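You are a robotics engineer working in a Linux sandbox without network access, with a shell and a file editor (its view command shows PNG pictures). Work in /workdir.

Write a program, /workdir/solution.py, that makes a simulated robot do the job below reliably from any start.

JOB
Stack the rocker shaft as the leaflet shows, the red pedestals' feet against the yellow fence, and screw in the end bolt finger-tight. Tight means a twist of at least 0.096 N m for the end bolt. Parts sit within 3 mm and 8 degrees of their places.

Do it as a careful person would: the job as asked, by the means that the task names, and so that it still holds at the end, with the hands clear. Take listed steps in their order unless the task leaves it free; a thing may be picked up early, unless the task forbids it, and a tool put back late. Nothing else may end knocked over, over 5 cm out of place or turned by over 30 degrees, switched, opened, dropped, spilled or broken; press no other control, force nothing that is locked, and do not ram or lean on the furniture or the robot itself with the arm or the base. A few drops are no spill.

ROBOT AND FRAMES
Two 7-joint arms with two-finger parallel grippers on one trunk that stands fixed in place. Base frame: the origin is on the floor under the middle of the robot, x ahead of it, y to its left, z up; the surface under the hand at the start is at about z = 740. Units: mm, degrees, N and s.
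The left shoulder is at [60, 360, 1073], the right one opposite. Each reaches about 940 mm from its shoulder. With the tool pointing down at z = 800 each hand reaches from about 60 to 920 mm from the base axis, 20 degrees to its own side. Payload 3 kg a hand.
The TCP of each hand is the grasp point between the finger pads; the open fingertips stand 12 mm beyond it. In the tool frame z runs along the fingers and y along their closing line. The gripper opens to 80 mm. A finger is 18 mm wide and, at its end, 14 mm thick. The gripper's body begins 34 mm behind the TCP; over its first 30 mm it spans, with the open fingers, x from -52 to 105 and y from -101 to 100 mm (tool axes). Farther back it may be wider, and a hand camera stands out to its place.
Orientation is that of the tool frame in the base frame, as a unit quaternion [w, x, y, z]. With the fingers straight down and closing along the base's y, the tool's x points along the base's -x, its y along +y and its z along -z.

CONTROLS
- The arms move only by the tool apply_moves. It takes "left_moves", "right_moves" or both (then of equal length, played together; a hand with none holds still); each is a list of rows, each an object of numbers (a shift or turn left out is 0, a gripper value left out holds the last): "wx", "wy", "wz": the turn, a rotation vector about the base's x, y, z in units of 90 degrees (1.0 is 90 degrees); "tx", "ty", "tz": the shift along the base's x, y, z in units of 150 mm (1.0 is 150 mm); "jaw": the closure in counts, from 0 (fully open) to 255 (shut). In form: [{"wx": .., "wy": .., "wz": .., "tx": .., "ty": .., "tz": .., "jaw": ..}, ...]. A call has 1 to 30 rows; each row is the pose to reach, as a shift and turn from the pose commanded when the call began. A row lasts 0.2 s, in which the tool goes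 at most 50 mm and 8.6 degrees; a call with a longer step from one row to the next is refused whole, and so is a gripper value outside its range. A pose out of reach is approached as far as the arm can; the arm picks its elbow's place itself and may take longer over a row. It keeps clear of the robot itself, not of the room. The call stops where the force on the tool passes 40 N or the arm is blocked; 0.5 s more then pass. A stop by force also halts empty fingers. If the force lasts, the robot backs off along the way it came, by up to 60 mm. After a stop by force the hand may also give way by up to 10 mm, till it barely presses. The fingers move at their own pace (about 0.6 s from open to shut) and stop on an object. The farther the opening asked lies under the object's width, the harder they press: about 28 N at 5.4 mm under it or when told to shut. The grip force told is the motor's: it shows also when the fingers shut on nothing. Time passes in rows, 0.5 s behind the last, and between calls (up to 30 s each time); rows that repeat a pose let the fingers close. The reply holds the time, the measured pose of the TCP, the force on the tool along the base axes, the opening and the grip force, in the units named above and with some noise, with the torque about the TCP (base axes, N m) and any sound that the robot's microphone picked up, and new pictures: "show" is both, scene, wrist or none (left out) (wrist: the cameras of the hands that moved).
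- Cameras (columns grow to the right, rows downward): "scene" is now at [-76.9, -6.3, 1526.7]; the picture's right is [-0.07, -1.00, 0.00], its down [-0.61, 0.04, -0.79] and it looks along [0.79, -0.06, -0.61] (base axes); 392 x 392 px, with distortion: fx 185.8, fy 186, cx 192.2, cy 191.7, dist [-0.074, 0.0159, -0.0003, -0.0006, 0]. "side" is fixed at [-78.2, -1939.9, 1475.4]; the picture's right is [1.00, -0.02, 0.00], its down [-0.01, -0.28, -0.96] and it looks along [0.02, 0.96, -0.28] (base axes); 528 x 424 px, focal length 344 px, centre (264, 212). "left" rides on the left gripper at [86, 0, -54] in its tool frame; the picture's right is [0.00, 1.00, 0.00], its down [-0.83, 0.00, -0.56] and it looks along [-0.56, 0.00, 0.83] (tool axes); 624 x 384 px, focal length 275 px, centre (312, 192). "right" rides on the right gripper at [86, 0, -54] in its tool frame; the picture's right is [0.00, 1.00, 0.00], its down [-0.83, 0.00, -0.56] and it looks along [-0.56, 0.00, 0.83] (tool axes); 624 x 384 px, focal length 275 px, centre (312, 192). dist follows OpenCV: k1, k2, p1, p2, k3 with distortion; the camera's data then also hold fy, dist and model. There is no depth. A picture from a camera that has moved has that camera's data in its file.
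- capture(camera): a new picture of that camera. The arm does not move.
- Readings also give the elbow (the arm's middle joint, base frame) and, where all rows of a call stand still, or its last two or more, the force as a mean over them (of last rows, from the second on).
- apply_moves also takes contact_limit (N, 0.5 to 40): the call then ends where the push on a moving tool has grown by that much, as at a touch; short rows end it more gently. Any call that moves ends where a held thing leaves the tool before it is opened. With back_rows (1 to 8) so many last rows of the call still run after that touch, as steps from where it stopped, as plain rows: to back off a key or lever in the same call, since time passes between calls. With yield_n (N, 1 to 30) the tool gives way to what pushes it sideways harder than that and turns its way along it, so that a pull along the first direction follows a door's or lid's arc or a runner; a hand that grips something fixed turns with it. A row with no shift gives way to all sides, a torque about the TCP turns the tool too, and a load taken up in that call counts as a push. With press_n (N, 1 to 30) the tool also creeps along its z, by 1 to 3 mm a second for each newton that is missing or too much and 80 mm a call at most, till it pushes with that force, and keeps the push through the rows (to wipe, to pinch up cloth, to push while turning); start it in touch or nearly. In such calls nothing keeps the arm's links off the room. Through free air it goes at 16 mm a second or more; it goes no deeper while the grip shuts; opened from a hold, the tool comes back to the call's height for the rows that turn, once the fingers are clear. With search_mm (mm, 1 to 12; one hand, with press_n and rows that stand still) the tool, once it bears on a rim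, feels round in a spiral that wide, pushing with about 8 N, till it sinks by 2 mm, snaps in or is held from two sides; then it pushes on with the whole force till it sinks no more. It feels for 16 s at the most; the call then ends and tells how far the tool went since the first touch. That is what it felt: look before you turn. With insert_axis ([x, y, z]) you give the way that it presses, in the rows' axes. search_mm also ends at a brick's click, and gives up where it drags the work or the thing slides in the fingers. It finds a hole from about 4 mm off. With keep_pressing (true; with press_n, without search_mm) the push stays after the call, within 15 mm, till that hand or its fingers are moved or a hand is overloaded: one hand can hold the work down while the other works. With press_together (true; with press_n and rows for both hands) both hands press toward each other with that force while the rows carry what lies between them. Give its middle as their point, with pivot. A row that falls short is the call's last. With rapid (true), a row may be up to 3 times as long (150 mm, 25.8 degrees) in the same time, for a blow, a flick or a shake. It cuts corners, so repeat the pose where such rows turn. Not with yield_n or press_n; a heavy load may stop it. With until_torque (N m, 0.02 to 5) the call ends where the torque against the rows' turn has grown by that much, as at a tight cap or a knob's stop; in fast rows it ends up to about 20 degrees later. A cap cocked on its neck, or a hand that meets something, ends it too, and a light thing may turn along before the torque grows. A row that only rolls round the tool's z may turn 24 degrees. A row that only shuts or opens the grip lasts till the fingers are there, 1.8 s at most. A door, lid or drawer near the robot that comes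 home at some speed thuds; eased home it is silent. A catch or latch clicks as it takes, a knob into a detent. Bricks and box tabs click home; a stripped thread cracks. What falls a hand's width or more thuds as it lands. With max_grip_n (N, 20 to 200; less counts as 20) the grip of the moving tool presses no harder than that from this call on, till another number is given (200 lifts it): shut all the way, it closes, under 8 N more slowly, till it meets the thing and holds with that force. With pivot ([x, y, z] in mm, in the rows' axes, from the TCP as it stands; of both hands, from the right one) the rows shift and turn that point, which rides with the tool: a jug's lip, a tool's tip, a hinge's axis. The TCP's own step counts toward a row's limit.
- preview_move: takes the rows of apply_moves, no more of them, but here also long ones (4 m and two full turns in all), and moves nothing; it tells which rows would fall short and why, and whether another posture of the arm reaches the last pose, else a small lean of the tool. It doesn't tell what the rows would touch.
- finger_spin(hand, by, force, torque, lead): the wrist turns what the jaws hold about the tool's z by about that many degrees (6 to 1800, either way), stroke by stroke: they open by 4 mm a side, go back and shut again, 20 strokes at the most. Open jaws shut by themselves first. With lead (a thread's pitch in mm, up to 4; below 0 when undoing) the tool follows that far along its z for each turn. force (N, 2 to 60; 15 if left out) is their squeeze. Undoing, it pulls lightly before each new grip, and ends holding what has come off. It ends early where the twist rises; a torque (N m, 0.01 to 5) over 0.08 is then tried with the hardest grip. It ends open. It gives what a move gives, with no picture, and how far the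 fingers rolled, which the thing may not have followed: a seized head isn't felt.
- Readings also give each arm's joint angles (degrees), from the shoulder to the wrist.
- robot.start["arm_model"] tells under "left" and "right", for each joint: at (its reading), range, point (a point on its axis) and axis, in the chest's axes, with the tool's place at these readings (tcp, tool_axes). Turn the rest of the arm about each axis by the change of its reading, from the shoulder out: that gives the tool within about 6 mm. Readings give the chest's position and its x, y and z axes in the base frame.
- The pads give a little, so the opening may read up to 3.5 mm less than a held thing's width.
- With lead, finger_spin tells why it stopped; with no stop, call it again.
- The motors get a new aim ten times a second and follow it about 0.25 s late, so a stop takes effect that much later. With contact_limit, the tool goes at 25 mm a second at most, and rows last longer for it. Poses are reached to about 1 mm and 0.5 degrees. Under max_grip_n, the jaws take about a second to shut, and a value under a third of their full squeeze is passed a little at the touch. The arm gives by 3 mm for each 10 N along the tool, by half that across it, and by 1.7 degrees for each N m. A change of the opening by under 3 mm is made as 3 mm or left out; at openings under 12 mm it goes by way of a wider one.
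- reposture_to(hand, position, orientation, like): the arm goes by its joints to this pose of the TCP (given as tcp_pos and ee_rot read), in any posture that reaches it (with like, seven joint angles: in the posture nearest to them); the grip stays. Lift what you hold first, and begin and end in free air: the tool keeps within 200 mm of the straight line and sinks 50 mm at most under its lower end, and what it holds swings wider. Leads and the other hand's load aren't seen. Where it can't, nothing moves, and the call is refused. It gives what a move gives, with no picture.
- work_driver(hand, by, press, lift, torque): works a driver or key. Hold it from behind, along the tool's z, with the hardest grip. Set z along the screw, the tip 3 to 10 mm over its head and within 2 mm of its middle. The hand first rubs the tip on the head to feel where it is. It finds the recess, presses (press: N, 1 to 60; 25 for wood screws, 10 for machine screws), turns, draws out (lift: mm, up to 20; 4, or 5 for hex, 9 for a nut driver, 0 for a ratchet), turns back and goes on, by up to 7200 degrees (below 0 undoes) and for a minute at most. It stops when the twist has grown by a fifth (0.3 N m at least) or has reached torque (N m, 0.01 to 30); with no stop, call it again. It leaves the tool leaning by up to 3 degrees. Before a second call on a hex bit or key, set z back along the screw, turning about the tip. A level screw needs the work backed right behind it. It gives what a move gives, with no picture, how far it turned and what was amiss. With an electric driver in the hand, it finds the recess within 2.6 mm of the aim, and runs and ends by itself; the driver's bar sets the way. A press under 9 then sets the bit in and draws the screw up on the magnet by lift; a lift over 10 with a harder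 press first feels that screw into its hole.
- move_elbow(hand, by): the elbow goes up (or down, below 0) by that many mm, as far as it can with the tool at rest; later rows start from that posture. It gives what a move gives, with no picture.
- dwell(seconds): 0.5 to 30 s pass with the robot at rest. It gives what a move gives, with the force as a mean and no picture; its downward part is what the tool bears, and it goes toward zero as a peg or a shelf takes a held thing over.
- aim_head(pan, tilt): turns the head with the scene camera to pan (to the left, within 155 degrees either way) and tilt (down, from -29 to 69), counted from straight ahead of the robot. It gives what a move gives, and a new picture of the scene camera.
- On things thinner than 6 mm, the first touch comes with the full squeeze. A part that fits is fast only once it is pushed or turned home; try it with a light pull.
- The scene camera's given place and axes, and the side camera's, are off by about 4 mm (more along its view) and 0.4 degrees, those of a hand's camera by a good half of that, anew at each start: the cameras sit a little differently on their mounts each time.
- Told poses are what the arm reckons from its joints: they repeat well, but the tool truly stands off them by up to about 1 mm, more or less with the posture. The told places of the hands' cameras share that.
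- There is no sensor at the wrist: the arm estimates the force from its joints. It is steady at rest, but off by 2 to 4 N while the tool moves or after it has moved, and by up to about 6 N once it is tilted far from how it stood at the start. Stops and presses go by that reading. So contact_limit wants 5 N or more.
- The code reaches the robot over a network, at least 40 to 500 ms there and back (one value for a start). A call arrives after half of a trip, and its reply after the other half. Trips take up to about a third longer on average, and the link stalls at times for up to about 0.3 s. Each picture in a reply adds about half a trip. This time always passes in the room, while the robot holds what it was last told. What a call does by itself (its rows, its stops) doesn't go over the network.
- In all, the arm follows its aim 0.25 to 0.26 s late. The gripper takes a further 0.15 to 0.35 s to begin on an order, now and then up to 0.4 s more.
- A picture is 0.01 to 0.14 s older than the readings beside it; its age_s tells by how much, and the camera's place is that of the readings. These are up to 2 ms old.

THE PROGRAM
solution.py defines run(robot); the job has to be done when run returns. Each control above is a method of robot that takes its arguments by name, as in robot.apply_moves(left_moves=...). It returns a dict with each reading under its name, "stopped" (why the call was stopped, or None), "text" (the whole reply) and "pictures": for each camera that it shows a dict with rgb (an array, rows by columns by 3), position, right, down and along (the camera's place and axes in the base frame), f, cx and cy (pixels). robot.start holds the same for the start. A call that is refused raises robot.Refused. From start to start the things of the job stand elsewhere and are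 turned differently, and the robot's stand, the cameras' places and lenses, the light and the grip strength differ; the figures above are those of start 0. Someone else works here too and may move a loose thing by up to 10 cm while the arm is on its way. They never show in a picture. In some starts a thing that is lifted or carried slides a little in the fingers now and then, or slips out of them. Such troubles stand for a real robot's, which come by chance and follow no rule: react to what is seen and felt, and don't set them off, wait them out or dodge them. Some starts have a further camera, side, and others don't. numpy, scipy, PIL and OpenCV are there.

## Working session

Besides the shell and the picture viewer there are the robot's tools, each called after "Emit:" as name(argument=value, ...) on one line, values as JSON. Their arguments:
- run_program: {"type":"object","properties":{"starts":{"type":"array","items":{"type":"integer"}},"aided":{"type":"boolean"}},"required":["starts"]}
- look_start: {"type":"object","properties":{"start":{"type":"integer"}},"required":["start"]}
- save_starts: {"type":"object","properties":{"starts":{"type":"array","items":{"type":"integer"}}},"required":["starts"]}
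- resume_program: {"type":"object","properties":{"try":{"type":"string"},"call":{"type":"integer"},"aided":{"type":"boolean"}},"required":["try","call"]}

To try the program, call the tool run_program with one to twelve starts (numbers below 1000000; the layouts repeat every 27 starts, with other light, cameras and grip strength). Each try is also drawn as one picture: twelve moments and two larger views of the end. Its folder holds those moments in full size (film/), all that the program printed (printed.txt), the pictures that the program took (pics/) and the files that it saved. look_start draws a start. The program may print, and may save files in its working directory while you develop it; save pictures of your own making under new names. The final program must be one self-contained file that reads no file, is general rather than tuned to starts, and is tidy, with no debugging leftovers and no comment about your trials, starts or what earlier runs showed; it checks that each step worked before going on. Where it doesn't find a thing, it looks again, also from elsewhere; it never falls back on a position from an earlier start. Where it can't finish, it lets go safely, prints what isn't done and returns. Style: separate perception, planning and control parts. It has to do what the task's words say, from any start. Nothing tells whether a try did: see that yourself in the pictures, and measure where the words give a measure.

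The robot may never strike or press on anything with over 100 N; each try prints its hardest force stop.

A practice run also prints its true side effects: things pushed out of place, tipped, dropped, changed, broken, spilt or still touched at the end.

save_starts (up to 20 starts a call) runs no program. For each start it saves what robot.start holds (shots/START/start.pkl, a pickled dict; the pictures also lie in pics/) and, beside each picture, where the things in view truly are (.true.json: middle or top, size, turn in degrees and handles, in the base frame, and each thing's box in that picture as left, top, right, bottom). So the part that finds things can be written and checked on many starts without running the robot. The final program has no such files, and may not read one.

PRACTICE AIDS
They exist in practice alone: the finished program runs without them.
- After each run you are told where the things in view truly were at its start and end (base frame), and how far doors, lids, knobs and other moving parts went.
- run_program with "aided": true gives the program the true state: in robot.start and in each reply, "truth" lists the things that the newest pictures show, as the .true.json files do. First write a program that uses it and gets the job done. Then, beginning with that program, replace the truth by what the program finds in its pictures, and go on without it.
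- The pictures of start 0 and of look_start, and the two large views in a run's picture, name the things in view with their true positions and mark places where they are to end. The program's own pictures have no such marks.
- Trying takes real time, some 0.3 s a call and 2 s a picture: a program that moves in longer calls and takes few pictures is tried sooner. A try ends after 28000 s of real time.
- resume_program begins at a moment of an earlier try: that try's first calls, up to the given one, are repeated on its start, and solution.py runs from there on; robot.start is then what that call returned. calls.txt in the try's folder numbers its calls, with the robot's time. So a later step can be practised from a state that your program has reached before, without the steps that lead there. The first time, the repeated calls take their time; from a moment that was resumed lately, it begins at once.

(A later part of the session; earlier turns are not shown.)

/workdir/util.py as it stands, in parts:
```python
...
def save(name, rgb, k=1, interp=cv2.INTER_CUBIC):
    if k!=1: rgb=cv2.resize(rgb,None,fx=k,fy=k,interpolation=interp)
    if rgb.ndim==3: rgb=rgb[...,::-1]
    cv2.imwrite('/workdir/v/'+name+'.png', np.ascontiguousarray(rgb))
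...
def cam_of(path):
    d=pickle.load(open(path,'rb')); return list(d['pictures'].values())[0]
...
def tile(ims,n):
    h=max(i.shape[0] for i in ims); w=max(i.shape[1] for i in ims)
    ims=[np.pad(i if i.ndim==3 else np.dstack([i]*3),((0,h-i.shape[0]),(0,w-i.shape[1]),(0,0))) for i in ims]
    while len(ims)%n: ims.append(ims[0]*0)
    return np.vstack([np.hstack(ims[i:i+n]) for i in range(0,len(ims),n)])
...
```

```bash
cd /workdir && ls && cat util.py && cat xlib.py && cat mk.sh
```

```text
ba.py
e1.py
e2.py
e3.py
e4.py
e5.py
e6.py
e7.py
fingfit.py
kin.py
mk.sh
pics
runs
shots
solution.py
start0
util.py
v
xlib.py
import pickle, numpy as np, cv2, json
def load(s): return pickle.load(open(f'/workdir/shots/{s}/start.pkl','rb'))
def save(name, rgb, k=1, interp=cv2.INTER_CUBIC):
    if k!=1: rgb=cv2.resize(rgb,None,fx=k,fy=k,interpolation=interp)
    if rgb.ndim==3: rgb=rgb[...,::-1]
    cv2.imwrite('/workdir/v/'+name+'.png', np.ascontiguousarray(rgb))
def project(cam,P):
    P=np.asarray(P,float)-cam['position']
    x=P@cam['right']; y=P@cam['down']; z=P@cam['along']
    u=x/z; v=y/z
    if 'dist' in cam:
        k1,k2,p1,p2,k3=cam['dist']; r2=u*u+v*v; s=1+k1*r2+k2*r2*r2+k3*r2**3
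        u,v=u*s+2*p1*u*v+p2*(r2+2*u*u), v*s+p1*(r2+2*v*v)+2*p2*u*v
    return np.stack([cam['cx']+cam['f']*u, cam['cy']+cam.get('fy',cam['f'])*v],-1)
def ortho(cam,x0,x1,y0,y1,z,res=1.0):
    xs=np.arange(x1,x0,-res); ys=np.arange(y1,y0,-res)
    X,Y=np.meshgrid(xs,ys,indexing='ij')
    uv=project(cam,np.stack([X,Y,np.full_like(X,z)],-1)).astype(np.float32)-0.5
    return cv2.remap(cam['rgb'],uv[...,0],uv[...,1],cv2.INTER_CUBIC)
def truth(s):
    import glob
    seen={}
    for f in glob.glob(f'/workdir/shots/{s}/pics/*.true.json'):
        for t in json.load(open(f))['things']: seen[(t['name'],tuple(t['centre']))]=t
    return list(seen.values())
def cam_of(path):
    d=pickle.load(open(path,'rb')); return list(d['pictures'].values())[0]
def ray(cam,uv):
    uv=np.asarray(uv,float)
    d=(uv[...,0:1]-cam['cx'])/cam['f']*cam['right']+(uv[...,1:2]-cam['cy'])/cam['f']*cam['down']+cam['along']
    return d/np.linalg.norm(d,axis=-1,keepdims=True)
def onplane(cam,uv,z):
    d=ray(cam,uv); return cam['position']+d*((z-cam['position'][2])/d[...,2:3])
def tri(obs):
    A=np.zeros((3,3)); b=np.zeros(3)
    for cam,uv in obs:
        d=ray(cam,uv); M=np.eye(3)-np.outer(d,d); A+=M; b+=M@cam['position']
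    p=np.linalg.solve(A,b)
    return p.round(2),[np.round(project(c,p)-uv,1) for c,uv in obs]
def gridcrop(cam,u0,u1,v0,v1,k=6,step=10):
    im=cv2.resize(cam['rgb'][v0:v1,u0:u1],None,fx=k,fy=k,interpolation=cv2.INTER_CUBIC).copy()
    for u in range(-(-u0//step)*step,u1,step):
        cv2.line(im,((u-u0)*k,0),((u-u0)*k,8),(255,255,0)); cv2.putText(im,str(u),((u-u0)*k-10,20),0,0.35,(255,255,0))
    for v in range(-(-v0//step)*step,v1,step):
        cv2.line(im,(0,(v-v0)*k),(8,(v-v0)*k),(255,255,0)); cv2.putText(im,str(v),(10,(v-v0)*k+4),0,0.35,(255,255,0))
    return im
def pic(run,name):
    j=json.load(open(f'/workdir/runs/{run}/pics/{name}.json'))
    c={k:(np.array(v) if isinstance(v,list) else v) for k,v in j.items()}
    c['rgb']=cv2.imread(f'/workdir/runs/{run}/pics/{name}.png')[...,::-1].copy()
    return c
def tile(ims,n):
    h=max(i.shape[0] for i in ims); w=max(i.shape[1] for i in ims)
    ims=[np.pad(i if i.ndim==3 else np.dstack([i]*3),((0,h-i.shape[0]),(0,w-i.shape[1]),(0,0))) for i in ims]
    while len(ims)%n: ims.append(ims[0]*0)
    return np.vstack([np.hstack(ims[i:i+n]) for i in range(0,len(ims),n)])
from scipy.spatial.transform import Rotation as Rot
np.set_printoptions(suppress=True,linewidth=170)
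a_=np.radians(34.2); M0=np.array([[0,-np.cos(a_),-np.sin(a_)],[1,0,0],[0,-np.sin(a_),np.cos(a_)]]); P0=np.array([85.3,0,-53.8])
E0=dict(right=np.array([.72,1.32,-6.88,0,.04,.02]),left=np.array([.42,-.79,.85,-.17,.03,-.39]))
def hcam(path,h=None,E=E0):
    d=pickle.load(open(path,'rb')); h=h or list(d['pictures'])[0]; c=dict(d['pictures'][h]); e=E[h]
    U,_,V=np.linalg.svd(np.stack([c['right'],c['down'],c['along']],1)); R=U@V@M0.T
    c['tcp']=np.array(d[h+'_tcp_pos']); c['R']=R; c['w']=d[h+'_grip_width']
    c['position']=c['tcp']+R@(P0+M0@e[:3]); c['right'],c['down'],c['along']=(R@M0@Rot.from_rotvec(e[3:],degrees=True).as_matrix()).T
    return c
def last():
    import glob
    return sorted(glob.glob('/workdir/runs/*'))[-1]+'/'
import numpy as np, pickle, cv2
from scipy.spatial.transform import Rotation as Rot
DOWN=np.array([[-1,0,0],[0,1,0],[0,0,-1.]])
def Rz(d): return Rot.from_euler('z',d,degrees=True).as_matrix()
def Ry(d): return Rot.from_euler('y',d,degrees=True).as_matrix()
def Rx(d): return Rot.from_euler('x',d,degrees=True).as_matrix()
def tool(yaw=0,pitch=0,roll=0): return Rz(yaw)@Ry(-pitch)@DOWN@Rz(roll)
def q2R(q): return Rot.from_quat([q[1],q[2],q[3],q[0]]).as_matrix()
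class X:
    def __init__(s,robot):
        s.r=robot; s.last=robot.start; s.cmd={}; s.n=0
        for h in ('left','right'): s.sync(h)
    def meas(s,h): return np.array(s.last[h+'_tcp_pos'],float),q2R(s.last[h+'_ee_rot'])
    def sync(s,h): s.cmd[h]=s.meas(h)
    def go(s,h,p=None,R=None,jaw=None,step=40,hold=0,**kw):
        p0,R0=s.cmd[h]
        p=p0 if p is None else np.array(p,float); R=R0 if R is None else R
        w=Rot.from_matrix(R@R0.T).as_rotvec(degrees=True); d=p-p0
        n=int(max(1,np.ceil(np.linalg.norm(d)/step),np.ceil(np.linalg.norm(w)/8)))
        rows=[]
        for i in list(range(1,n+1))+[n]*hold:
            a=i/n
            row=dict(zip(('tx','ty','tz','wx','wy','wz'),[float(v) for v in np.r_[d*a/150,w*a/90]]))
            if jaw is not None: row['jaw']=float(255*(1-jaw/80))
            rows.append(row)
        s.last=s.r.apply_moves(**{h+'_moves':rows},**kw)
        s.cmd[h]=(p,R)
        if s.last['stopped'] or 'press_n' in kw: s.sync(h)
        s.show(h,'go %s'%np.round(p,1))
        return s.last
    def show(s,h,t=''):
        L=s.last
        extra=[l for l in L['text'].split('\n') if not l.startswith(('left_','right_','chest','head','t:','left joints','right joints'))]
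        print(t,'t',L['t'],h,L[h+'_tcp_pos'],L[h+'_ee_rot'],'F',L[h+'_wrist_force'],'T',L[h+'_ft_torque'],'w',L[h+'_grip_width'],L[h+'_grasp_force'],'q',L[h+'_joint angles'],L['stopped'],extra)
    def snap(s,cam,name=None):
        L=s.r.capture(camera=cam); s.last=L
        pickle.dump(L,open((name or 'snap%02d'%s.n)+'.pkl','wb')); s.n+=1
        return L['pictures'][cam]
    def camat(s,h,target,dist,R):
        a=R@np.array([-0.5617,0,0.8273]); c=np.array(target)-a*dist
        return s.go(h,c-R@np.array([86,0,-54.]),R)
    def shot(s,h,name,**kw):
        L=s.go(h,show='wrist',**kw); L.pop('truth',None) if 0 else None
        pickle.dump(L,open(name+'.pkl','wb')); return L
    def tr(s,near,r=60):
        for t in s.last.get('truth',[]):
            if np.hypot(t['centre'][0]-near[0],t['centre'][1]-near[1])<r: print('   T',t['name'],t['centre'],t['yaw'],t['tilt'],t['foot_top_z'])
#!/bin/bash
cat /workdir/xlib.py "$1" > /workdir/solution.py
```

```bash
cd /workdir && cat e6.py && cat e7.py && cat kin.py && cat fingfit.py
```

```text
np.set_printoptions(suppress=True)
S=np.array([709.9,-0.3,1021.8])
def U(a): return np.array([np.cos(np.radians(a)),np.sin(np.radians(a))])
def find(x,near,name):
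    c=[t for t in x.last['truth'] if name in t['name']]
    return min(c,key=lambda t:np.linalg.norm(np.array(t['centre'])-near)) if c else None
def bore(t):
    c=np.array(t['centre'][:2]); a=t['yaw']
    if 'rocker' in t['name'] and 'ped' not in t['name']: return c-6.7*U(a)+2.2*U(a+90)
    if 'ped' in t['name']: return c-8.5*U(a+90)
    if 'banjo' in t['name']: return c+7.5*U(a+90)
    return c
def turn(x,h,p,y0,y1):
    n=int(abs(y1-y0)//120)+1; p0=x.cmd[h][0]
    for i in range(1,n+1): x.go(h,p0+(np.array(p)-p0)*i/n,tool(y0+(y1-y0)*i/n))
Y={'left':0,'right':0}
def job(x,h,name,c,yaw,gy,py,off,z,w,depth,tag,bottom=740):
    sh=x.show; x.show=lambda *a:None
    b=bore(dict(name=name,centre=c,yaw=yaw)); g=b+off; sg=1 if h=='left' else -1
    turn(x,h,[*g,1080],Y[h],gy); x.go(h,[*g,z+30],jaw=w); x.go(h,[*g,z],step=15,hold=2); x.go(h,jaw=0); sh(h,tag+' grip')
    x.go(h,[*g,1060]); 
    o=(Rz(py-gy)@np.r_[off,0])[:2]
    turn(x,h,[*(S[:2]+o),1060],gy,py); Y[h]=py; x.shot(h,tag+'_a'); 
    t=find(x,[*S[:2],1050],name); print('  in hand',t and (t['centre'],t['yaw'],t['tilt'],bore(t).round(1)))
    zz=S[2]+z-bottom
    x.go(h,[*(S[:2]+o),zz+4],hold=2); sh(h,'  over')
    x.go(h,[*(S[:2]+o),zz-depth],step=3,contact_limit=6,hold=2); x.shot(h,tag+'_b'); sh(h,'  on')
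    t=find(x,[*S[:2],1020],name); print('  on',t and (t['centre'],t['yaw'],t['tilt']))
    x.go(h,jaw=x.last[h+'_grip_width']+8,hold=4); sh(h,'  open')
    x.go(h,[*(S[:2]+o),1070]); x.shot(h,tag+'_c'); x.tr(S,25)
    x.show=sh
def run(robot):
    x=X(robot)
    x.show=lambda h,t='':print(t,x.last[h+'_tcp_pos'],x.last[h+'_wrist_force'],x.last[h+'_grip_width'],x.last['stopped'],[l for l in x.last['text'].split('\n') if not l.startswith(('left_','right_','chest','head','t:','left joints','right joints'))])
    def park(h): turn(x,h,[520,300 if h=='left' else -300,1100],Y[h],0); Y[h]=0
    park('right'); Z=np.zeros(2)
    job(x,'left','exhaust',[592,214,747],85,85,-90,Z,753.5,42,10,'r1')
    job(x,'left','intake',[641,215,747],85,85,-90,Z,753.5,42,10,'r2')
    job(x,'left','intake',[742,225,747],-99,-99,-90,Z,753.5,42,10,'r3')
    park('left')
    job(x,'right','pedestal',[576,-24,749],175,85,180,Z,753.5,50,10,'p1')
    job(x,'right','spring',[497,-66,750],0,0,0,Z,755,40,10,'s1')
    job(x,'right','ring',[605,-125,766],0,90,90,Z,770,40,8,'c1',764)
    job(x,'right','banjo',[748,-243,745],-11,79,180,Z,753.5,42,8,'b1')
    job(x,'right','pedestal',[765,-148,749],169,-11,90,8.5*U(259),753.5,60,10,'p2')
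    job(x,'right','washer',[605,-225,766],0,90,90,Z,770,44,8,'w1',764)
    x.go('right',[654,-238,1070]); x.go('right',[654,-238,800]); x.shot('right','bolt0'); x.tr([654,-238],30)
    x.go('right',[654,-238,900]); x.go('right',[600,-238,900],tool(90,30)); x.go('right',[654,-260,815],tool(90,35)); x.shot('right','bolt1'); x.tr([654,-238],30)
    x.go('right',[654,-238,830],tool(90))
def U(a): return np.array([np.cos(np.radians(a)),np.sin(np.radians(a))])
def job(x,h,g,yaw,z,w,H):
    x.go(h,[*g,900],tool(yaw)); x.go(h,[*g,z+30],jaw=w); x.go(h,[*g,z],step=15,hold=2); x.go(h,jaw=0)
    x.go(h,[*g,z+H],hold=2); L=x.go(h,jaw=w,hold=6); print(g,H,[l for l in L['text'].split('\n') if 'heard' in l]); x.go(h,[*g,950],tool(0))
def run(robot):
    x=X(robot); x.show=lambda *a:None
    x.go('right',[500,-200,950]); x.go('left',[500,200,950])
    job(x,'left',[589.2,207.5],85,753.5,42,15)
    job(x,'left',[638.2,208.5],85,753.5,42,30)
    job(x,'left',[745.2,231.3],-99,753.5,42,55)
    x.go('left',[500,300,950])
    job(x,'right',[576.7,-15.5],85,753.5,50,22)
    job(x,'right',[497,-66],0,755,40,150)
    x.go('right',[600,-200,950])
    job(x,'right',[749.4,-235.6],79,753.5,42,150)
    job(x,'right',[765,-148],-11,753.5,60,42)
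    job(x,'right',[844,-166],7,753.5,60,75)
import numpy as np
from scipy.spatial.transform import Rotation as Rot
def rod(a,t):
    K=np.array([[0,-a[2],a[1]],[a[2],0,-a[0]],[-a[1],a[0],0]]); return np.eye(3)+np.sin(t)*K+(1-np.cos(t))*K@K
class Kin:
    def __init__(s,start,h):
        m=start['arm_model'][h]; o=np.array(start['chest position'])
        s.q0=np.array(m['at']); s.lim=np.array(m['range']); s.P=np.array(m['point'])+o; s.A=np.array(m['axis']); s.A/=np.linalg.norm(s.A,axis=1,keepdims=True)
        s.t=np.array(m['tcp'])+o; s.R=Rot.from_matrix(np.array(m['tool_axes']).T).as_matrix()
    def fk(s,q):
        R=np.eye(3); t=np.zeros(3); P=[];A=[]
        for i in range(7):
            P.append(R@s.P[i]+t); A.append(R@s.A[i]); Q=rod(s.A[i],np.radians(q[i]-s.q0[i])); t=t+R@(s.P[i]-Q@s.P[i]); R=R@Q
        return R@s.t+t,R@s.R,np.array(P),np.array(A)
    def ik(s,p,R,q,n=60):
        q=np.array(q,float)
        for _ in range(n):
            t,Rt,P,A=s.fk(q); e=np.r_[(p-t)/300,Rot.from_matrix(R@Rt.T).as_rotvec()]
            if np.abs(e).max()<1e-4: break
            J=np.vstack([np.cross(A,t-P).T/300,A.T]); d=J.T@np.linalg.solve(J@J.T+1e-3*np.eye(6),e)
            q=np.clip(q+np.degrees(d)*min(1,.3/np.abs(d).max()),s.lim[:,0],s.lim[:,1])
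        return q,np.abs(e).max()
from util import *
from scipy.optimize import least_squares
from scipy.ndimage import map_coordinates
from scipy.spatial.transform import Rotation as Rot
import glob
np.set_printoptions(suppress=True,linewidth=150)
d=pickle.load(open('runs/005_start0/fing_right_80.pkl','rb'))
# nominal mount, averaged from the readings
Ms=[];Ps=[]
for f in glob.glob('runs/005*/*.pkl'):
    d=pickle.load(open(f,'rb')); h=list(d['pictures'])[0]; c=d['pictures'][h]; q=d[h+'_ee_rot']; R=Rot.from_quat([*q[1:],q[0]]).as_matrix()
    Ms.append(R.T@np.stack([c['right'],c['down'],c['along']],1)); Ps.append(R.T@(c['position']-d[h+'_tcp_pos']))
a_=np.radians(34.2); M0=np.array([[0,-np.cos(a_),-np.sin(a_)],[1,0,0],[0,-np.sin(a_),np.cos(a_)]]); P0=np.array([85.3,0,-53.8])
def proj(X,e):
    R=M0@Rot.from_rotvec(e[3:],degrees=True).as_matrix(); Y=(X-P0-M0@e[:3])@R
    return Y[...,:2]/Y[...,2:]*275+[312,192]
def unproj(uv,e,x):
    R=M0@Rot.from_rotvec(e[3:],degrees=True).as_matrix(); o=P0+M0@e[:3]; dd=R@np.r_[(np.array(uv)-[312,192])/275,1]
    p=o+dd*(x-o[0])/dd[0]; return np.array([p[0],-p[1]-40,p[2]])
e0=np.array([0.7,2.0,-7.5,.3,0,.2])
V=dict(A=((177.5,262),7.5),B=((160,296.5),8.8),B2=((163,297),8.8),C=((177.5,326),-8.8),D=((201,325.5),-8.8),F=((206,262.5),7.5),G=((165,263),7.5),H=((139,298),8.8),I=((73,347),10.5),J=((150,356.5),-9.6))
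names=list(V); X0=np.array([unproj(V[k][0],e0,V[k][1]) for k in names]); print(dict(zip(names,X0.round(1))))
# a, b, polarity: +1 when brighter to the left-hand normal of a->b on the -y finger
EDG=[('A','B',1),('B2','C',1),('C','D',1),('F','A',1),('G','H',-1),('H','I',-1),('C','J',1)]
T=np.linspace(.15,.85,8)
def pts(X,w):
    out=[];tan=[];pol=[]
    for sg in (-1,1):
        for a,b,p in EDG:
            A=X[names.index(a)]*[1,sg,1]+[0,sg*w/2,0];B=X[names.index(b)]*[1,sg,1]+[0,sg*w/2,0]
            out.append(A+T[:,None]*(B-A)); tan.append(np.tile((B-A)/np.linalg.norm(B-A),(len(T),1))); pol+=[-p*sg]*len(T)
    return np.vstack(out),np.vstack(tan),np.array(pol)
def normals(P,Tn,pol,e):
    uv=proj(P,e); t=proj(P+Tn*.1,e)-uv; t/=np.linalg.norm(t,axis=1,keepdims=True)
    return uv,np.c_[-t[:,1],t[:,0]]*pol[:,None]
def measure(g,uv,n,rad):
    s=np.arange(-rad-1,rad+1.01,.25)
    t=np.c_[n[:,1],-n[:,0]]
    prof=0
    for k in (-1,0,1):
        q=uv[:,None]+s[None,:,None]*n[:,None]+k*t[:,None]-.5
        prof=prof+map_coordinates(g,[q[...,1],q[...,0]],order=3,mode='nearest')/3
    dd=prof[:,8:]-prof[:,:-8]; i=np.clip(dd.argmax(1),1,dd.shape[1]-2); r=np.arange(len(uv))
    a,b,c=dd[r,i-1],dd[r,i],dd[r,i+1]
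    return s[4:-4][i]+.25*np.clip(.5*(a-c)/np.minimum(a-2*b+c,-1e-6),-1,1),b
data=[]
for s in (0,4,7,15,18):
    for h in ('right','left'):
        L=[]
        for j in (80,45,12):
            d=pickle.load(open(f'runs/005_start{s}/fing_{h}_{j}.pkl','rb'))
            L.append((d[h+'_grip_width'],d['pictures'][h]['rgb'][...,1].astype(float)))
        data.append(L)
def coarse(L,X):
    best=None; w,g=L[0]; g=cv2.GaussianBlur(g,(0,0),1.5); gx=cv2.Sobel(g,-1,1,0); gy=cv2.Sobel(g,-1,0,1)
    P,Tn,pol=pts(X,w)
    for dz in np.arange(-14,14.1,1):
        uv,n=normals(P,Tn,pol,np.array([0,0,dz,0,0,0]))
        sh=np.stack(np.meshgrid(np.arange(-24,25),np.arange(-24,25)),-1).reshape(-1,2)
        q=np.floor(uv[None]+sh[:,None]).astype(int); q=q.clip(0,[623,383])
        sc=np.tanh((gx[q[...,1],q[...,0]]*n[:,0]+gy[q[...,1],q[...,0]]*n[:,1])/80).sum(1)
        if best is None or sc.max()>best[0]: best=(sc.max(),np.r_[-sh[sc.argmax()]*(90-dz)/275,dz,0,0,0])
    return best[1]
E_=np.array([coarse(L,X0) for L in data]); X=X0.copy()
for it in range(5):
    obs=[]
    for L,e in zip(data,E_):
        o=[]
        for w,g in L:
            uv,n=normals(*pts(X,w),e); off,st=measure(g,uv,n,3 if it<2 else 2); o.append((w,uv+off[:,None]*n,n,(st>8)&(uv[:,1]<380)))
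        obs.append(o)
    def res(x):
        X=x[:30].reshape(-1,3); E=x[30:].reshape(-1,6); r=[]
        PP={}
        for o,e in zip(obs,E):
            for w,q,n,ok in o:
                if w not in PP: PP[w]=pts(X,w)[0]
                r.append(((proj(PP[w],e)-q)*n).sum(1)*ok/.15)
        r=[np.sign(a)*np.sqrt(2*np.log1p(a*a/2)) for a in r]
        return np.concatenate(r+[((X-X0)/1).ravel(),(E/[3,3,6,.25,.25,.25]).ravel(),[(X[1,0]+X[3,0])/.02,(X[3,2]+5.1)/.02]])
    r=least_squares(res,np.r_[X.ravel(),E_.ravel()],max_nfev=15); X=r.x[:30].reshape(-1,3); E_=r.x[30:].reshape(-1,6)
    print(np.median(abs(r.fun))*.15)
print(dict(zip(names,X.round(2)))); print(E_.round(2)); print(E_.mean(0).round(2))
R=r.fun[:30*112].reshape(30,2,7,8)*.15; print(np.median(abs(R),axis=(0,1,3)).round(2)); print(np.median(R,axis=(0,1)).round(2))

def calib(L,e):
    for it in range(4):
        o=[]
        for w,g in L:
            P,Tn,pol=pts(X,w); uv,n=normals(P,Tn,pol,e); off,st=measure(g,uv,n,3 if it<2 else 1.5); o.append((P,uv+off[:,None]*n,n,(st>8)&(uv[:,1]<380)))
        f=lambda e: np.concatenate([((proj(P,e)-q)*n).sum(1)*ok/.15 for P,q,n,ok in o]+[e/[3,3,6,.1,.1,.1]])
        e=least_squares(f,e,loss='cauchy').x
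    return e
EE=[]
for s in range(27):
    for h in ('right','left'):
        L=[(80,load(s)['pictures'][h]['rgb'][...,1].astype(float))]
        e=calib(L,coarse(L,X)); EE.append(e)
        if s in (0,4,7,15,18): print(s,h,e.round(2))
EE=np.array(EE); print(EE.mean(0).round(2),EE.std(0).round(2),np.median(EE,0).round(2),abs(EE).max(0).round(2))
```

View /workdir/start0/pics/000_scene.png

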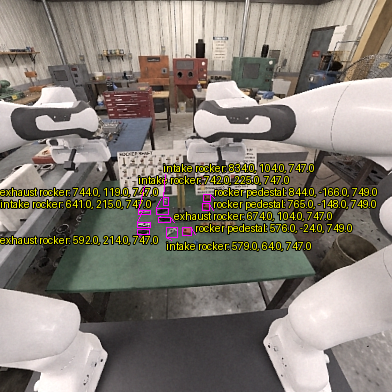

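```bash
cd /workdir && ls runs runs/003*/ runs/008*/ | head -120; python3 -c "
from util import *
ims=[cam_of('runs/008_start0/'+n+'.pkl')['rgb'] for n in ['r1_a','p1_b','w1_b','bolt0','bolt1','b1_b']]
save('t',tile(ims,2))
"
```

```text
runs:
003_start0
004_start0
005_start0
005_start15
005_start18
005_start4
005_start7
006_start0
007_start0
008_start0
009_start0

runs/003_start0/:
banjo.pkl
calls.txt
film
film.png
leaf.pkl
leaf2.pkl
leaf3.pkl
list.pkl
pics
printed.txt
rack.pkl
rack2.pkl
rack3.pkl
rock.pkl
solution.py
top.pkl
top2.pkl

runs/008_start0/:
b1_a.pkl
b1_b.pkl
b1_c.pkl
bolt0.pkl
bolt1.pkl
c1_a.pkl
c1_b.pkl
c1_c.pkl
calls.txt
film
film.png
p1_a.pkl
p1_b.pkl
p1_c.pkl
p2_a.pkl
p2_b.pkl
p2_c.pkl
pics
printed.txt
r1_a.pkl
r1_b.pkl
r1_c.pkl
r2_a.pkl
r2_b.pkl
r2_c.pkl
r3_a.pkl
r3_b.pkl
r3_c.pkl
s1_a.pkl
s1_b.pkl
s1_c.pkl
solution.py
w1_a.pkl
w1_b.pkl
w1_c.pkl
```

View /workdir/v/t.png

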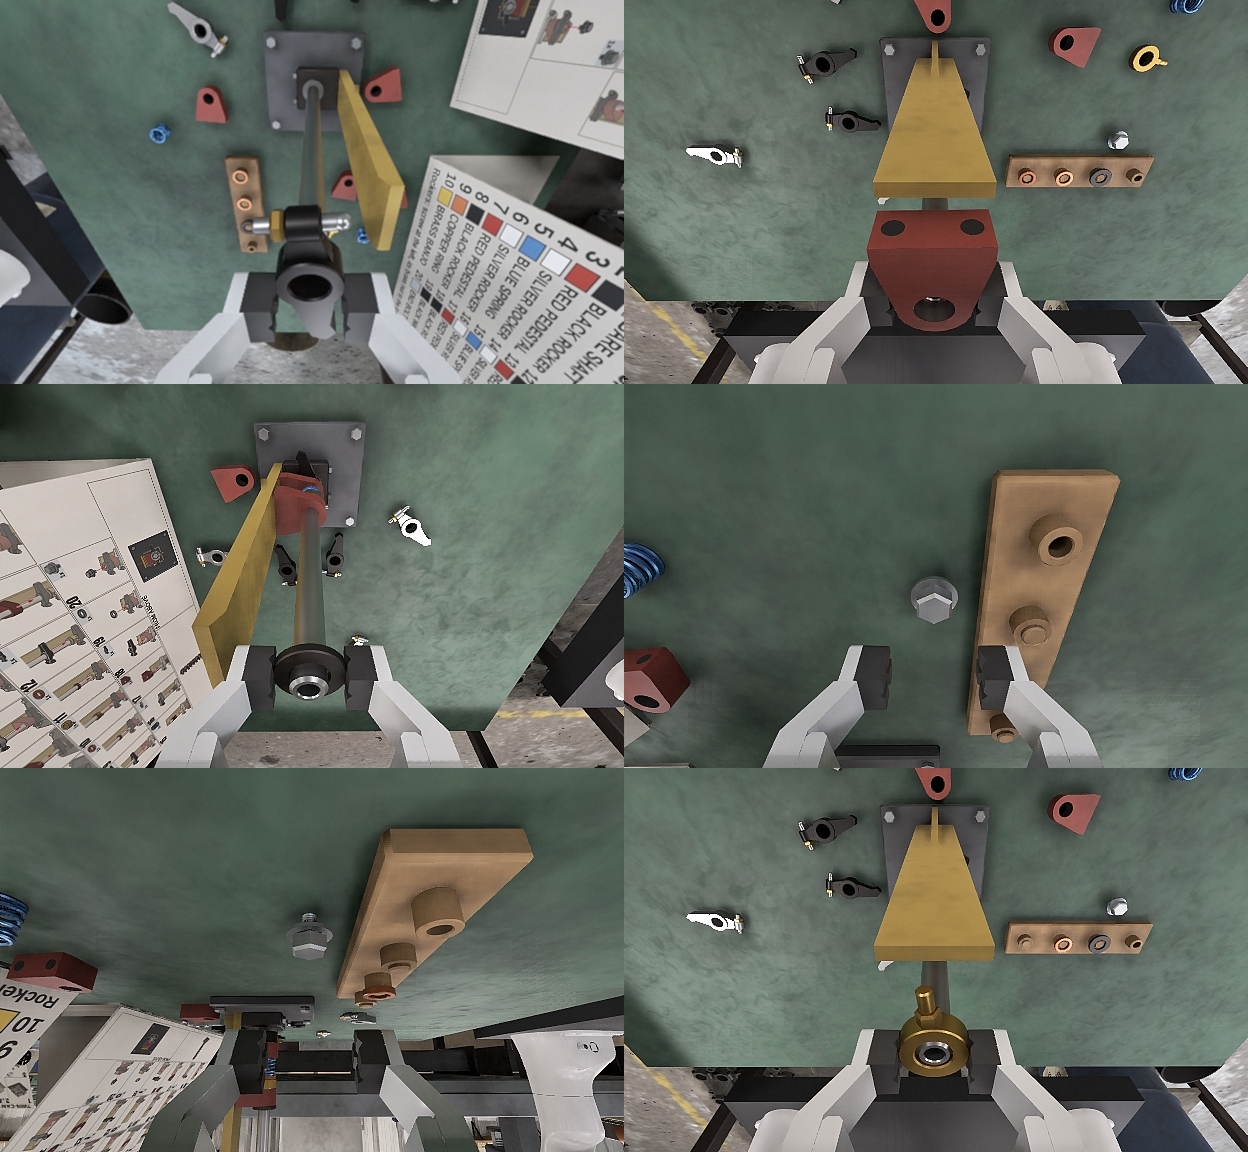

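```bash
cd /workdir
cat > ylib.py <<'E'
import numpy as np, pickle, cv2
from scipy.spatial.transform import Rotation as Rot
np.set_printoptions(suppress=True,linewidth=200)
DOWN=np.array([[-1,0,0],[0,1,0],[0,0,-1.]])
def Rz(d): return Rot.from_euler('z',d,degrees=True).as_matrix()
def Ry(d): return Rot.from_euler('y',d,degrees=True).as_matrix()
def tool(yaw=0,pitch=0): return Rz(yaw)@Ry(-pitch)@DOWN
def q2R(q): return Rot.from_quat([q[1],q[2],q[3],q[0]]).as_matrix()
def U(a): return np.array([np.cos(np.radians(a)),np.sin(np.radians(a))])
class A:
    def __init__(s,robot,h,yaw=0):
        s.r=robot; s.h=h; s.L=robot.start; s.pose=np.array([0,0,0,yaw,0.]); s.sync()
    def sync(s):
        s.p=np.array(s.L[s.h+'_tcp_pos'],float); s.R=q2R(s.L[s.h+'_ee_rot'])
        y=np.degrees(np.arctan2(-s.R[0,1],s.R[1,1])); y=s.pose[3]+(y-s.pose[3]+180)%360-180
        s.pose=np.r_[s.p,y,np.degrees(np.arctan2(-s.R[2,0],-s.R[2,2]))]
    def go(s,*ways,jaw=None,step=48,rot=8.4,hold=0,tip=0,**kw):
        P=[]; a=s.pose.copy(); a[:3]+=tool(a[3],a[4])[:,2]*tip
        for b in ways:
            b=np.array(b,float); n=int(max(1,np.ceil(np.linalg.norm(b[:3]-a[:3])/step),np.ceil(np.hypot(*(b[3:]-a[3:]))/rot)))
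            P+=[a+(b-a)*i/n for i in range(1,n+1)]; a=b
        P+=[a]*(hold+(not P))
        P=[np.r_[p[:3]-tool(p[3],p[4])[:,2]*tip,p[3:]] for p in P]
        while P:
            part,P=P[:30],P[30:]; rows=[]
            for p in part:
                w=Rot.from_matrix(tool(p[3],p[4])@s.R.T).as_rotvec(degrees=True)
                row=dict(zip(('tx','ty','tz','wx','wy','wz'),map(float,np.r_[(p[:3]-s.p)/150,w/90])))
                if jaw is not None: row['jaw']=float(255*(1-jaw/80))
                rows.append(row)
            k=dict(kw)
            if P: k.pop('show',None)
            s.L=s.r.apply_moves(**{s.h+'_moves':rows},**k)
            s.pose=part[-1]; s.p=s.pose[:3].copy(); s.R=tool(*s.pose[3:])
            if s.L['stopped'] or 'press_n' in kw or 'short' in s.extra(): s.sync(); s.say('  !!'); break
        return s.L
    def extra(s): return ' | '.join(l for l in s.L['text'].split('\n') if not l.startswith(('left_','right_','chest','head','t:','left joints','right joints')))
    def say(s,t='',q=False):
        L=s.L;h=s.h; R=q2R(L[h+'_ee_rot'])
        print(t,'t',L['t'],L[h+'_tcp_pos'],'pit %.1f'%np.degrees(np.arctan2(-R[2,0],-R[2,2])),'F',L[h+'_wrist_force'],'T',L[h+'_ft_torque'],'w',L[h+'_grip_width'],L[h+'_joint angles'] if q else '',L['stopped'] or '',s.extra())
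    def shot(s,name,*ways,**kw):
        L=s.go(*ways,show='wrist',**kw); pickle.dump(L,open(name+'.pkl','wb')); return L
    def tr(s,near,r=30):
        for t in s.L.get('truth',[]):
            if np.hypot(t['centre'][0]-near[0],t['centre'][1]-near[1])<r: print('   T',t['name'],t['centre'],t['yaw'],t['tilt'])
    def camat(s,c,yaw,pitch=-34.2):
        return [*(np.array(c)-tool(yaw,pitch)@[86,0,-54]),yaw,pitch]
E
cat > mk.sh <<'E'
#!/bin/bash
cat /workdir/ylib.py "$1" > /workdir/solution.py
E
cat > e8.py <<'E'
S=np.array([709.9,-0.3,1021.8])
def job(a,tag,g,gy,z,w,off,h,seat,bottom=740,depth=17):
    # g grasp point, off: bore relative to the grasp point in the final orientation
    Y=-180 if a.h=='left' else 180
    a.go([*g,900,gy,0],jaw=w); a.shot(tag+'_top',a.camat([*g,885],gy),hold=1)
    a.go([*g,z+35,gy,0]); a.go([*g,z,gy,0],step=15,hold=1); a.go(jaw=0,max_grip_n=20); a.say(tag+' grip')
    tip=z-(bottom+h/2); c=S[:2]-off
    a.go([*g,1060,gy,0],[*c,1060,Y,0]); a.shot(tag+'_a',[*c,S[2]+h/2+4,Y,0],tip=tip,hold=2); a.tr(S)
    a.go([*c,S[2]-depth,Y,0],tip=tip,step=4,contact_limit=8,hold=2); a.say(' on')
    for p in (-25,-50,-79,-75):
        a.go([*c,S[2]-depth,Y,p],tip=tip,hold=2); a.say(' piv',p==-75)
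    a.shot(tag+'_b'); a.tr(S)
    zz=max(seat+h/2+1,793)
    a.go([*c,zz+10,Y,-75],tip=tip,step=20,hold=2); a.say(' low',True)
    a.go([*c,zz,Y,-75],tip=tip,step=4,contact_limit=8,hold=2); a.say(' seat'); a.shot(tag+'_c')
    a.go(jaw=w,hold=2); a.say(' open')
    a.shot(tag+'_d',[c[0]-40,c[1],zz+15,Y,-75],tip=tip); a.tr(S)
    a.go([c[0]-110,c[1],950,Y,-50],[c[0]-150,c[1],1060,Y,0]); a.say(' out')
def run(robot):
    l=A(robot,'left'); r=A(robot,'right')
    r.go([480,-380,1100,0,0])
    job(l,'r1',[592,214]+2.2*U(175),-5,753.5,80,np.array([0,6.7]),14,774)
    l.go([480,380,1100,0,0])
    job(r,'p1',np.array([576,-24])-8.5*U(265),85,753.5,50,np.zeros(2),18,788)
    r.go([480,-380,1100,0,0])
E
./mk.sh e8.py
```

```text
(no output)
```

Emit:
run_program(starts=[0], aided=true)

```text
start 0: the program ran to its end; ended at 91 s after 41 calls; force stops 1, the hardest at 49 N; side effects: none; picture: runs/010_start0/film.png
truly, at the start (base frame, mm): exhaust rocker middle [592.0, 214.0, 747.0], turned 85.0 degrees; rocker pedestal middle [576.0, -24.0, 749.0], turned 175.0 degrees; intake rocker middle [579.0, 64.0, 747.0], turned 135.0 degrees; spacer spring middle [803.0, -254.0, 750.0], turned 45.0 degrees; intake rocker middle [641.0, 215.0, 747.0], turned 85.0 degrees; rocker pedestal middle [765.0, -148.0, 749.0], turned 169.0 degrees; exhaust rocker middle [674.0, 104.0, 747.0], turned -102.0 degrees; copper ring middle [605.0, -125.0, 766.0], turned -86.0 degrees; oil feed banjo middle [748.0, -243.0, 745.0], turned -11.0 degrees; copper ring middle [605.0, -175.0, 766.0], turned -95.0 degrees; exhaust rocker middle [744.0, 119.0, 747.0], turned -77.0 degrees; rocker pedestal middle [797.0, -1.0, 749.0], turned -74.0 degrees; intake rocker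 middle [742.0, 225.0, 747.0], turned -99.0 degrees; spacer spring middle [497.0, -66.0, 750.0], turned -146.0 degrees; intake rocker middle [834.0, 104.0, 747.0], turned -178.0 degrees; rocker pedestal middle [844.0, -166.0, 749.0], turned -173.0 degrees
truly, at the end (base frame, mm): exhaust rocker middle [708.0, -5.0, 781.0], turned -88.0 degrees; rocker pedestal middle [723.0, 0.0, 1020.0], turned -90.0 degrees; intake rocker middle [579.0, 64.0, 747.0], turned 135.0 degrees; spacer spring middle [803.0, -254.0, 750.0], turned 45.0 degrees; intake rocker middle [641.0, 215.0, 747.0], turned 85.0 degrees; rocker pedestal middle [765.0, -148.0, 749.0], turned 169.0 degrees; exhaust rocker middle [674.0, 104.0, 747.0], turned -102.0 degrees; copper ring middle [605.0, -125.0, 766.0], turned -86.0 degrees; oil feed banjo middle [748.0, -243.0, 745.0], turned -11.0 degrees; copper ring middle [605.0, -175.0, 766.0], turned -95.0 degrees; exhaust rocker middle [744.0, 119.0, 747.0], turned -77.0 degrees; rocker pedestal middle [797.0, -1.0, 749.0], turned -74.0 degrees; intake rocker middle [742.0, 225.0, 747.0], turned -99.0 degrees; spacer spring middle [497.0, -66.0, 750.0], turned -146.0 degrees; intake rocker middle [834.0, 104.0, 747.0], turned -178.0 degrees; rocker pedestal middle [844.0, -166.0, 749.0], turned -173.0 degrees
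[-0.24, 0.47, 0.28] w 14.0   
 piv t 72.4 [705.8, -0.5, 1005.2] pit -75.2 F [-1.3, -2.5, 3.3] T [-0.17, 0.45, 0.3] w 14.0 [44.9, 26.9, -13.3, 105.3, -121.7, 35.7, -36.7]  
   T exhaust rocker [708.0, -5.0, 781.0] -88.0 0
   T rocker pedestal [723.0, 0.0, 1020.0] -90.0 43
  !! t 74.8 [706.9, -0.4, 998.1] pit -75.9 F [-10.7, -3.5, 5.8] T [-0.73, 0.66, 0.15] w 13.8  stopped in row 3 (right hand): the force on the tool passed its limit at 49 N (the readings are from after the stop); the commanded pose is now the measured one stops so far: 1, the hardest at 49 N | stopped in row 3 (right hand): the force on the tool passed its limit at 49 N (the readings are from after the stop); the commanded pose is now the measured one
 low t 74.8 [706.9, -0.4, 998.1] pit -75.9 F [-10.7, -3.5, 5.8] T [-0.73, 0.66, 0.15] w 13.8 [44.7, 27.8, -13.0, 105.1, -123.7, 36.6, -34.7] stopped in row 3 (right hand): the force on the tool passed its limit at 49 N (the readings are from after the stop); the commanded pose is now the measured one stops so far: 1, the hardest at 49 N | stopped in row 3 (right hand): the force on the tool passed its limit at 49 N (the readings are from after the stop); the commanded pose is now the measured one
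  !! t 76.3 [707.0, -0.4, 998.1] pit -76.0 F [-8.0, -4.0, 5.9] T [-0.58, 0.44, 0.34] w 13.8  stopped in row 4 (right hand): the force on the tool changed by as much as was asked; the commanded pose now lies on the row's line, as far along as the tool got stops so far: 1, the hardest at 49 N | stopped in row 4 (right hand): the force on the tool changed by as much as was asked; the commanded pose now lies on the row's line, as far along as the tool got
 seat t 76.3 [707.0, -0.4, 998.1] pit -76.0 F [-8.0, -4.0, 5.9] T [-0.58, 0.44, 0.34] w 13.8  stopped in row 4 (right hand): the force on the tool changed by as much as was asked; the commanded pose now lies on the row's line, as far along as the tool got stops so far: 1, the hardest at 49 N | stopped in row 4 (right hand): the force on the tool changed by as much as was asked; the commanded pose now lies on the row's line, as far along as the tool got
 open t 80.9 [707.3, -0.6, 997.0] pit -75.9 F [-3.2, -1.9, 4.4] T [-0.4, 0.42, 0.22] w 49.9   stops so far: 1, the hardest at 49 N
   T exhaust rocker [708.0, -5.0, 781.0] -88.0 0
   T rocker pedestal [723.0, 0.0, 1020.0] -90.0 43
 out t 85.4 [561.0, 0.3, 1057.9] pit 0.5 F [0.0, 0.4, -0.4] T [0.01, 0.02, 0.08] w 49.9   stops so far: 1, the hardest at 49 N
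```

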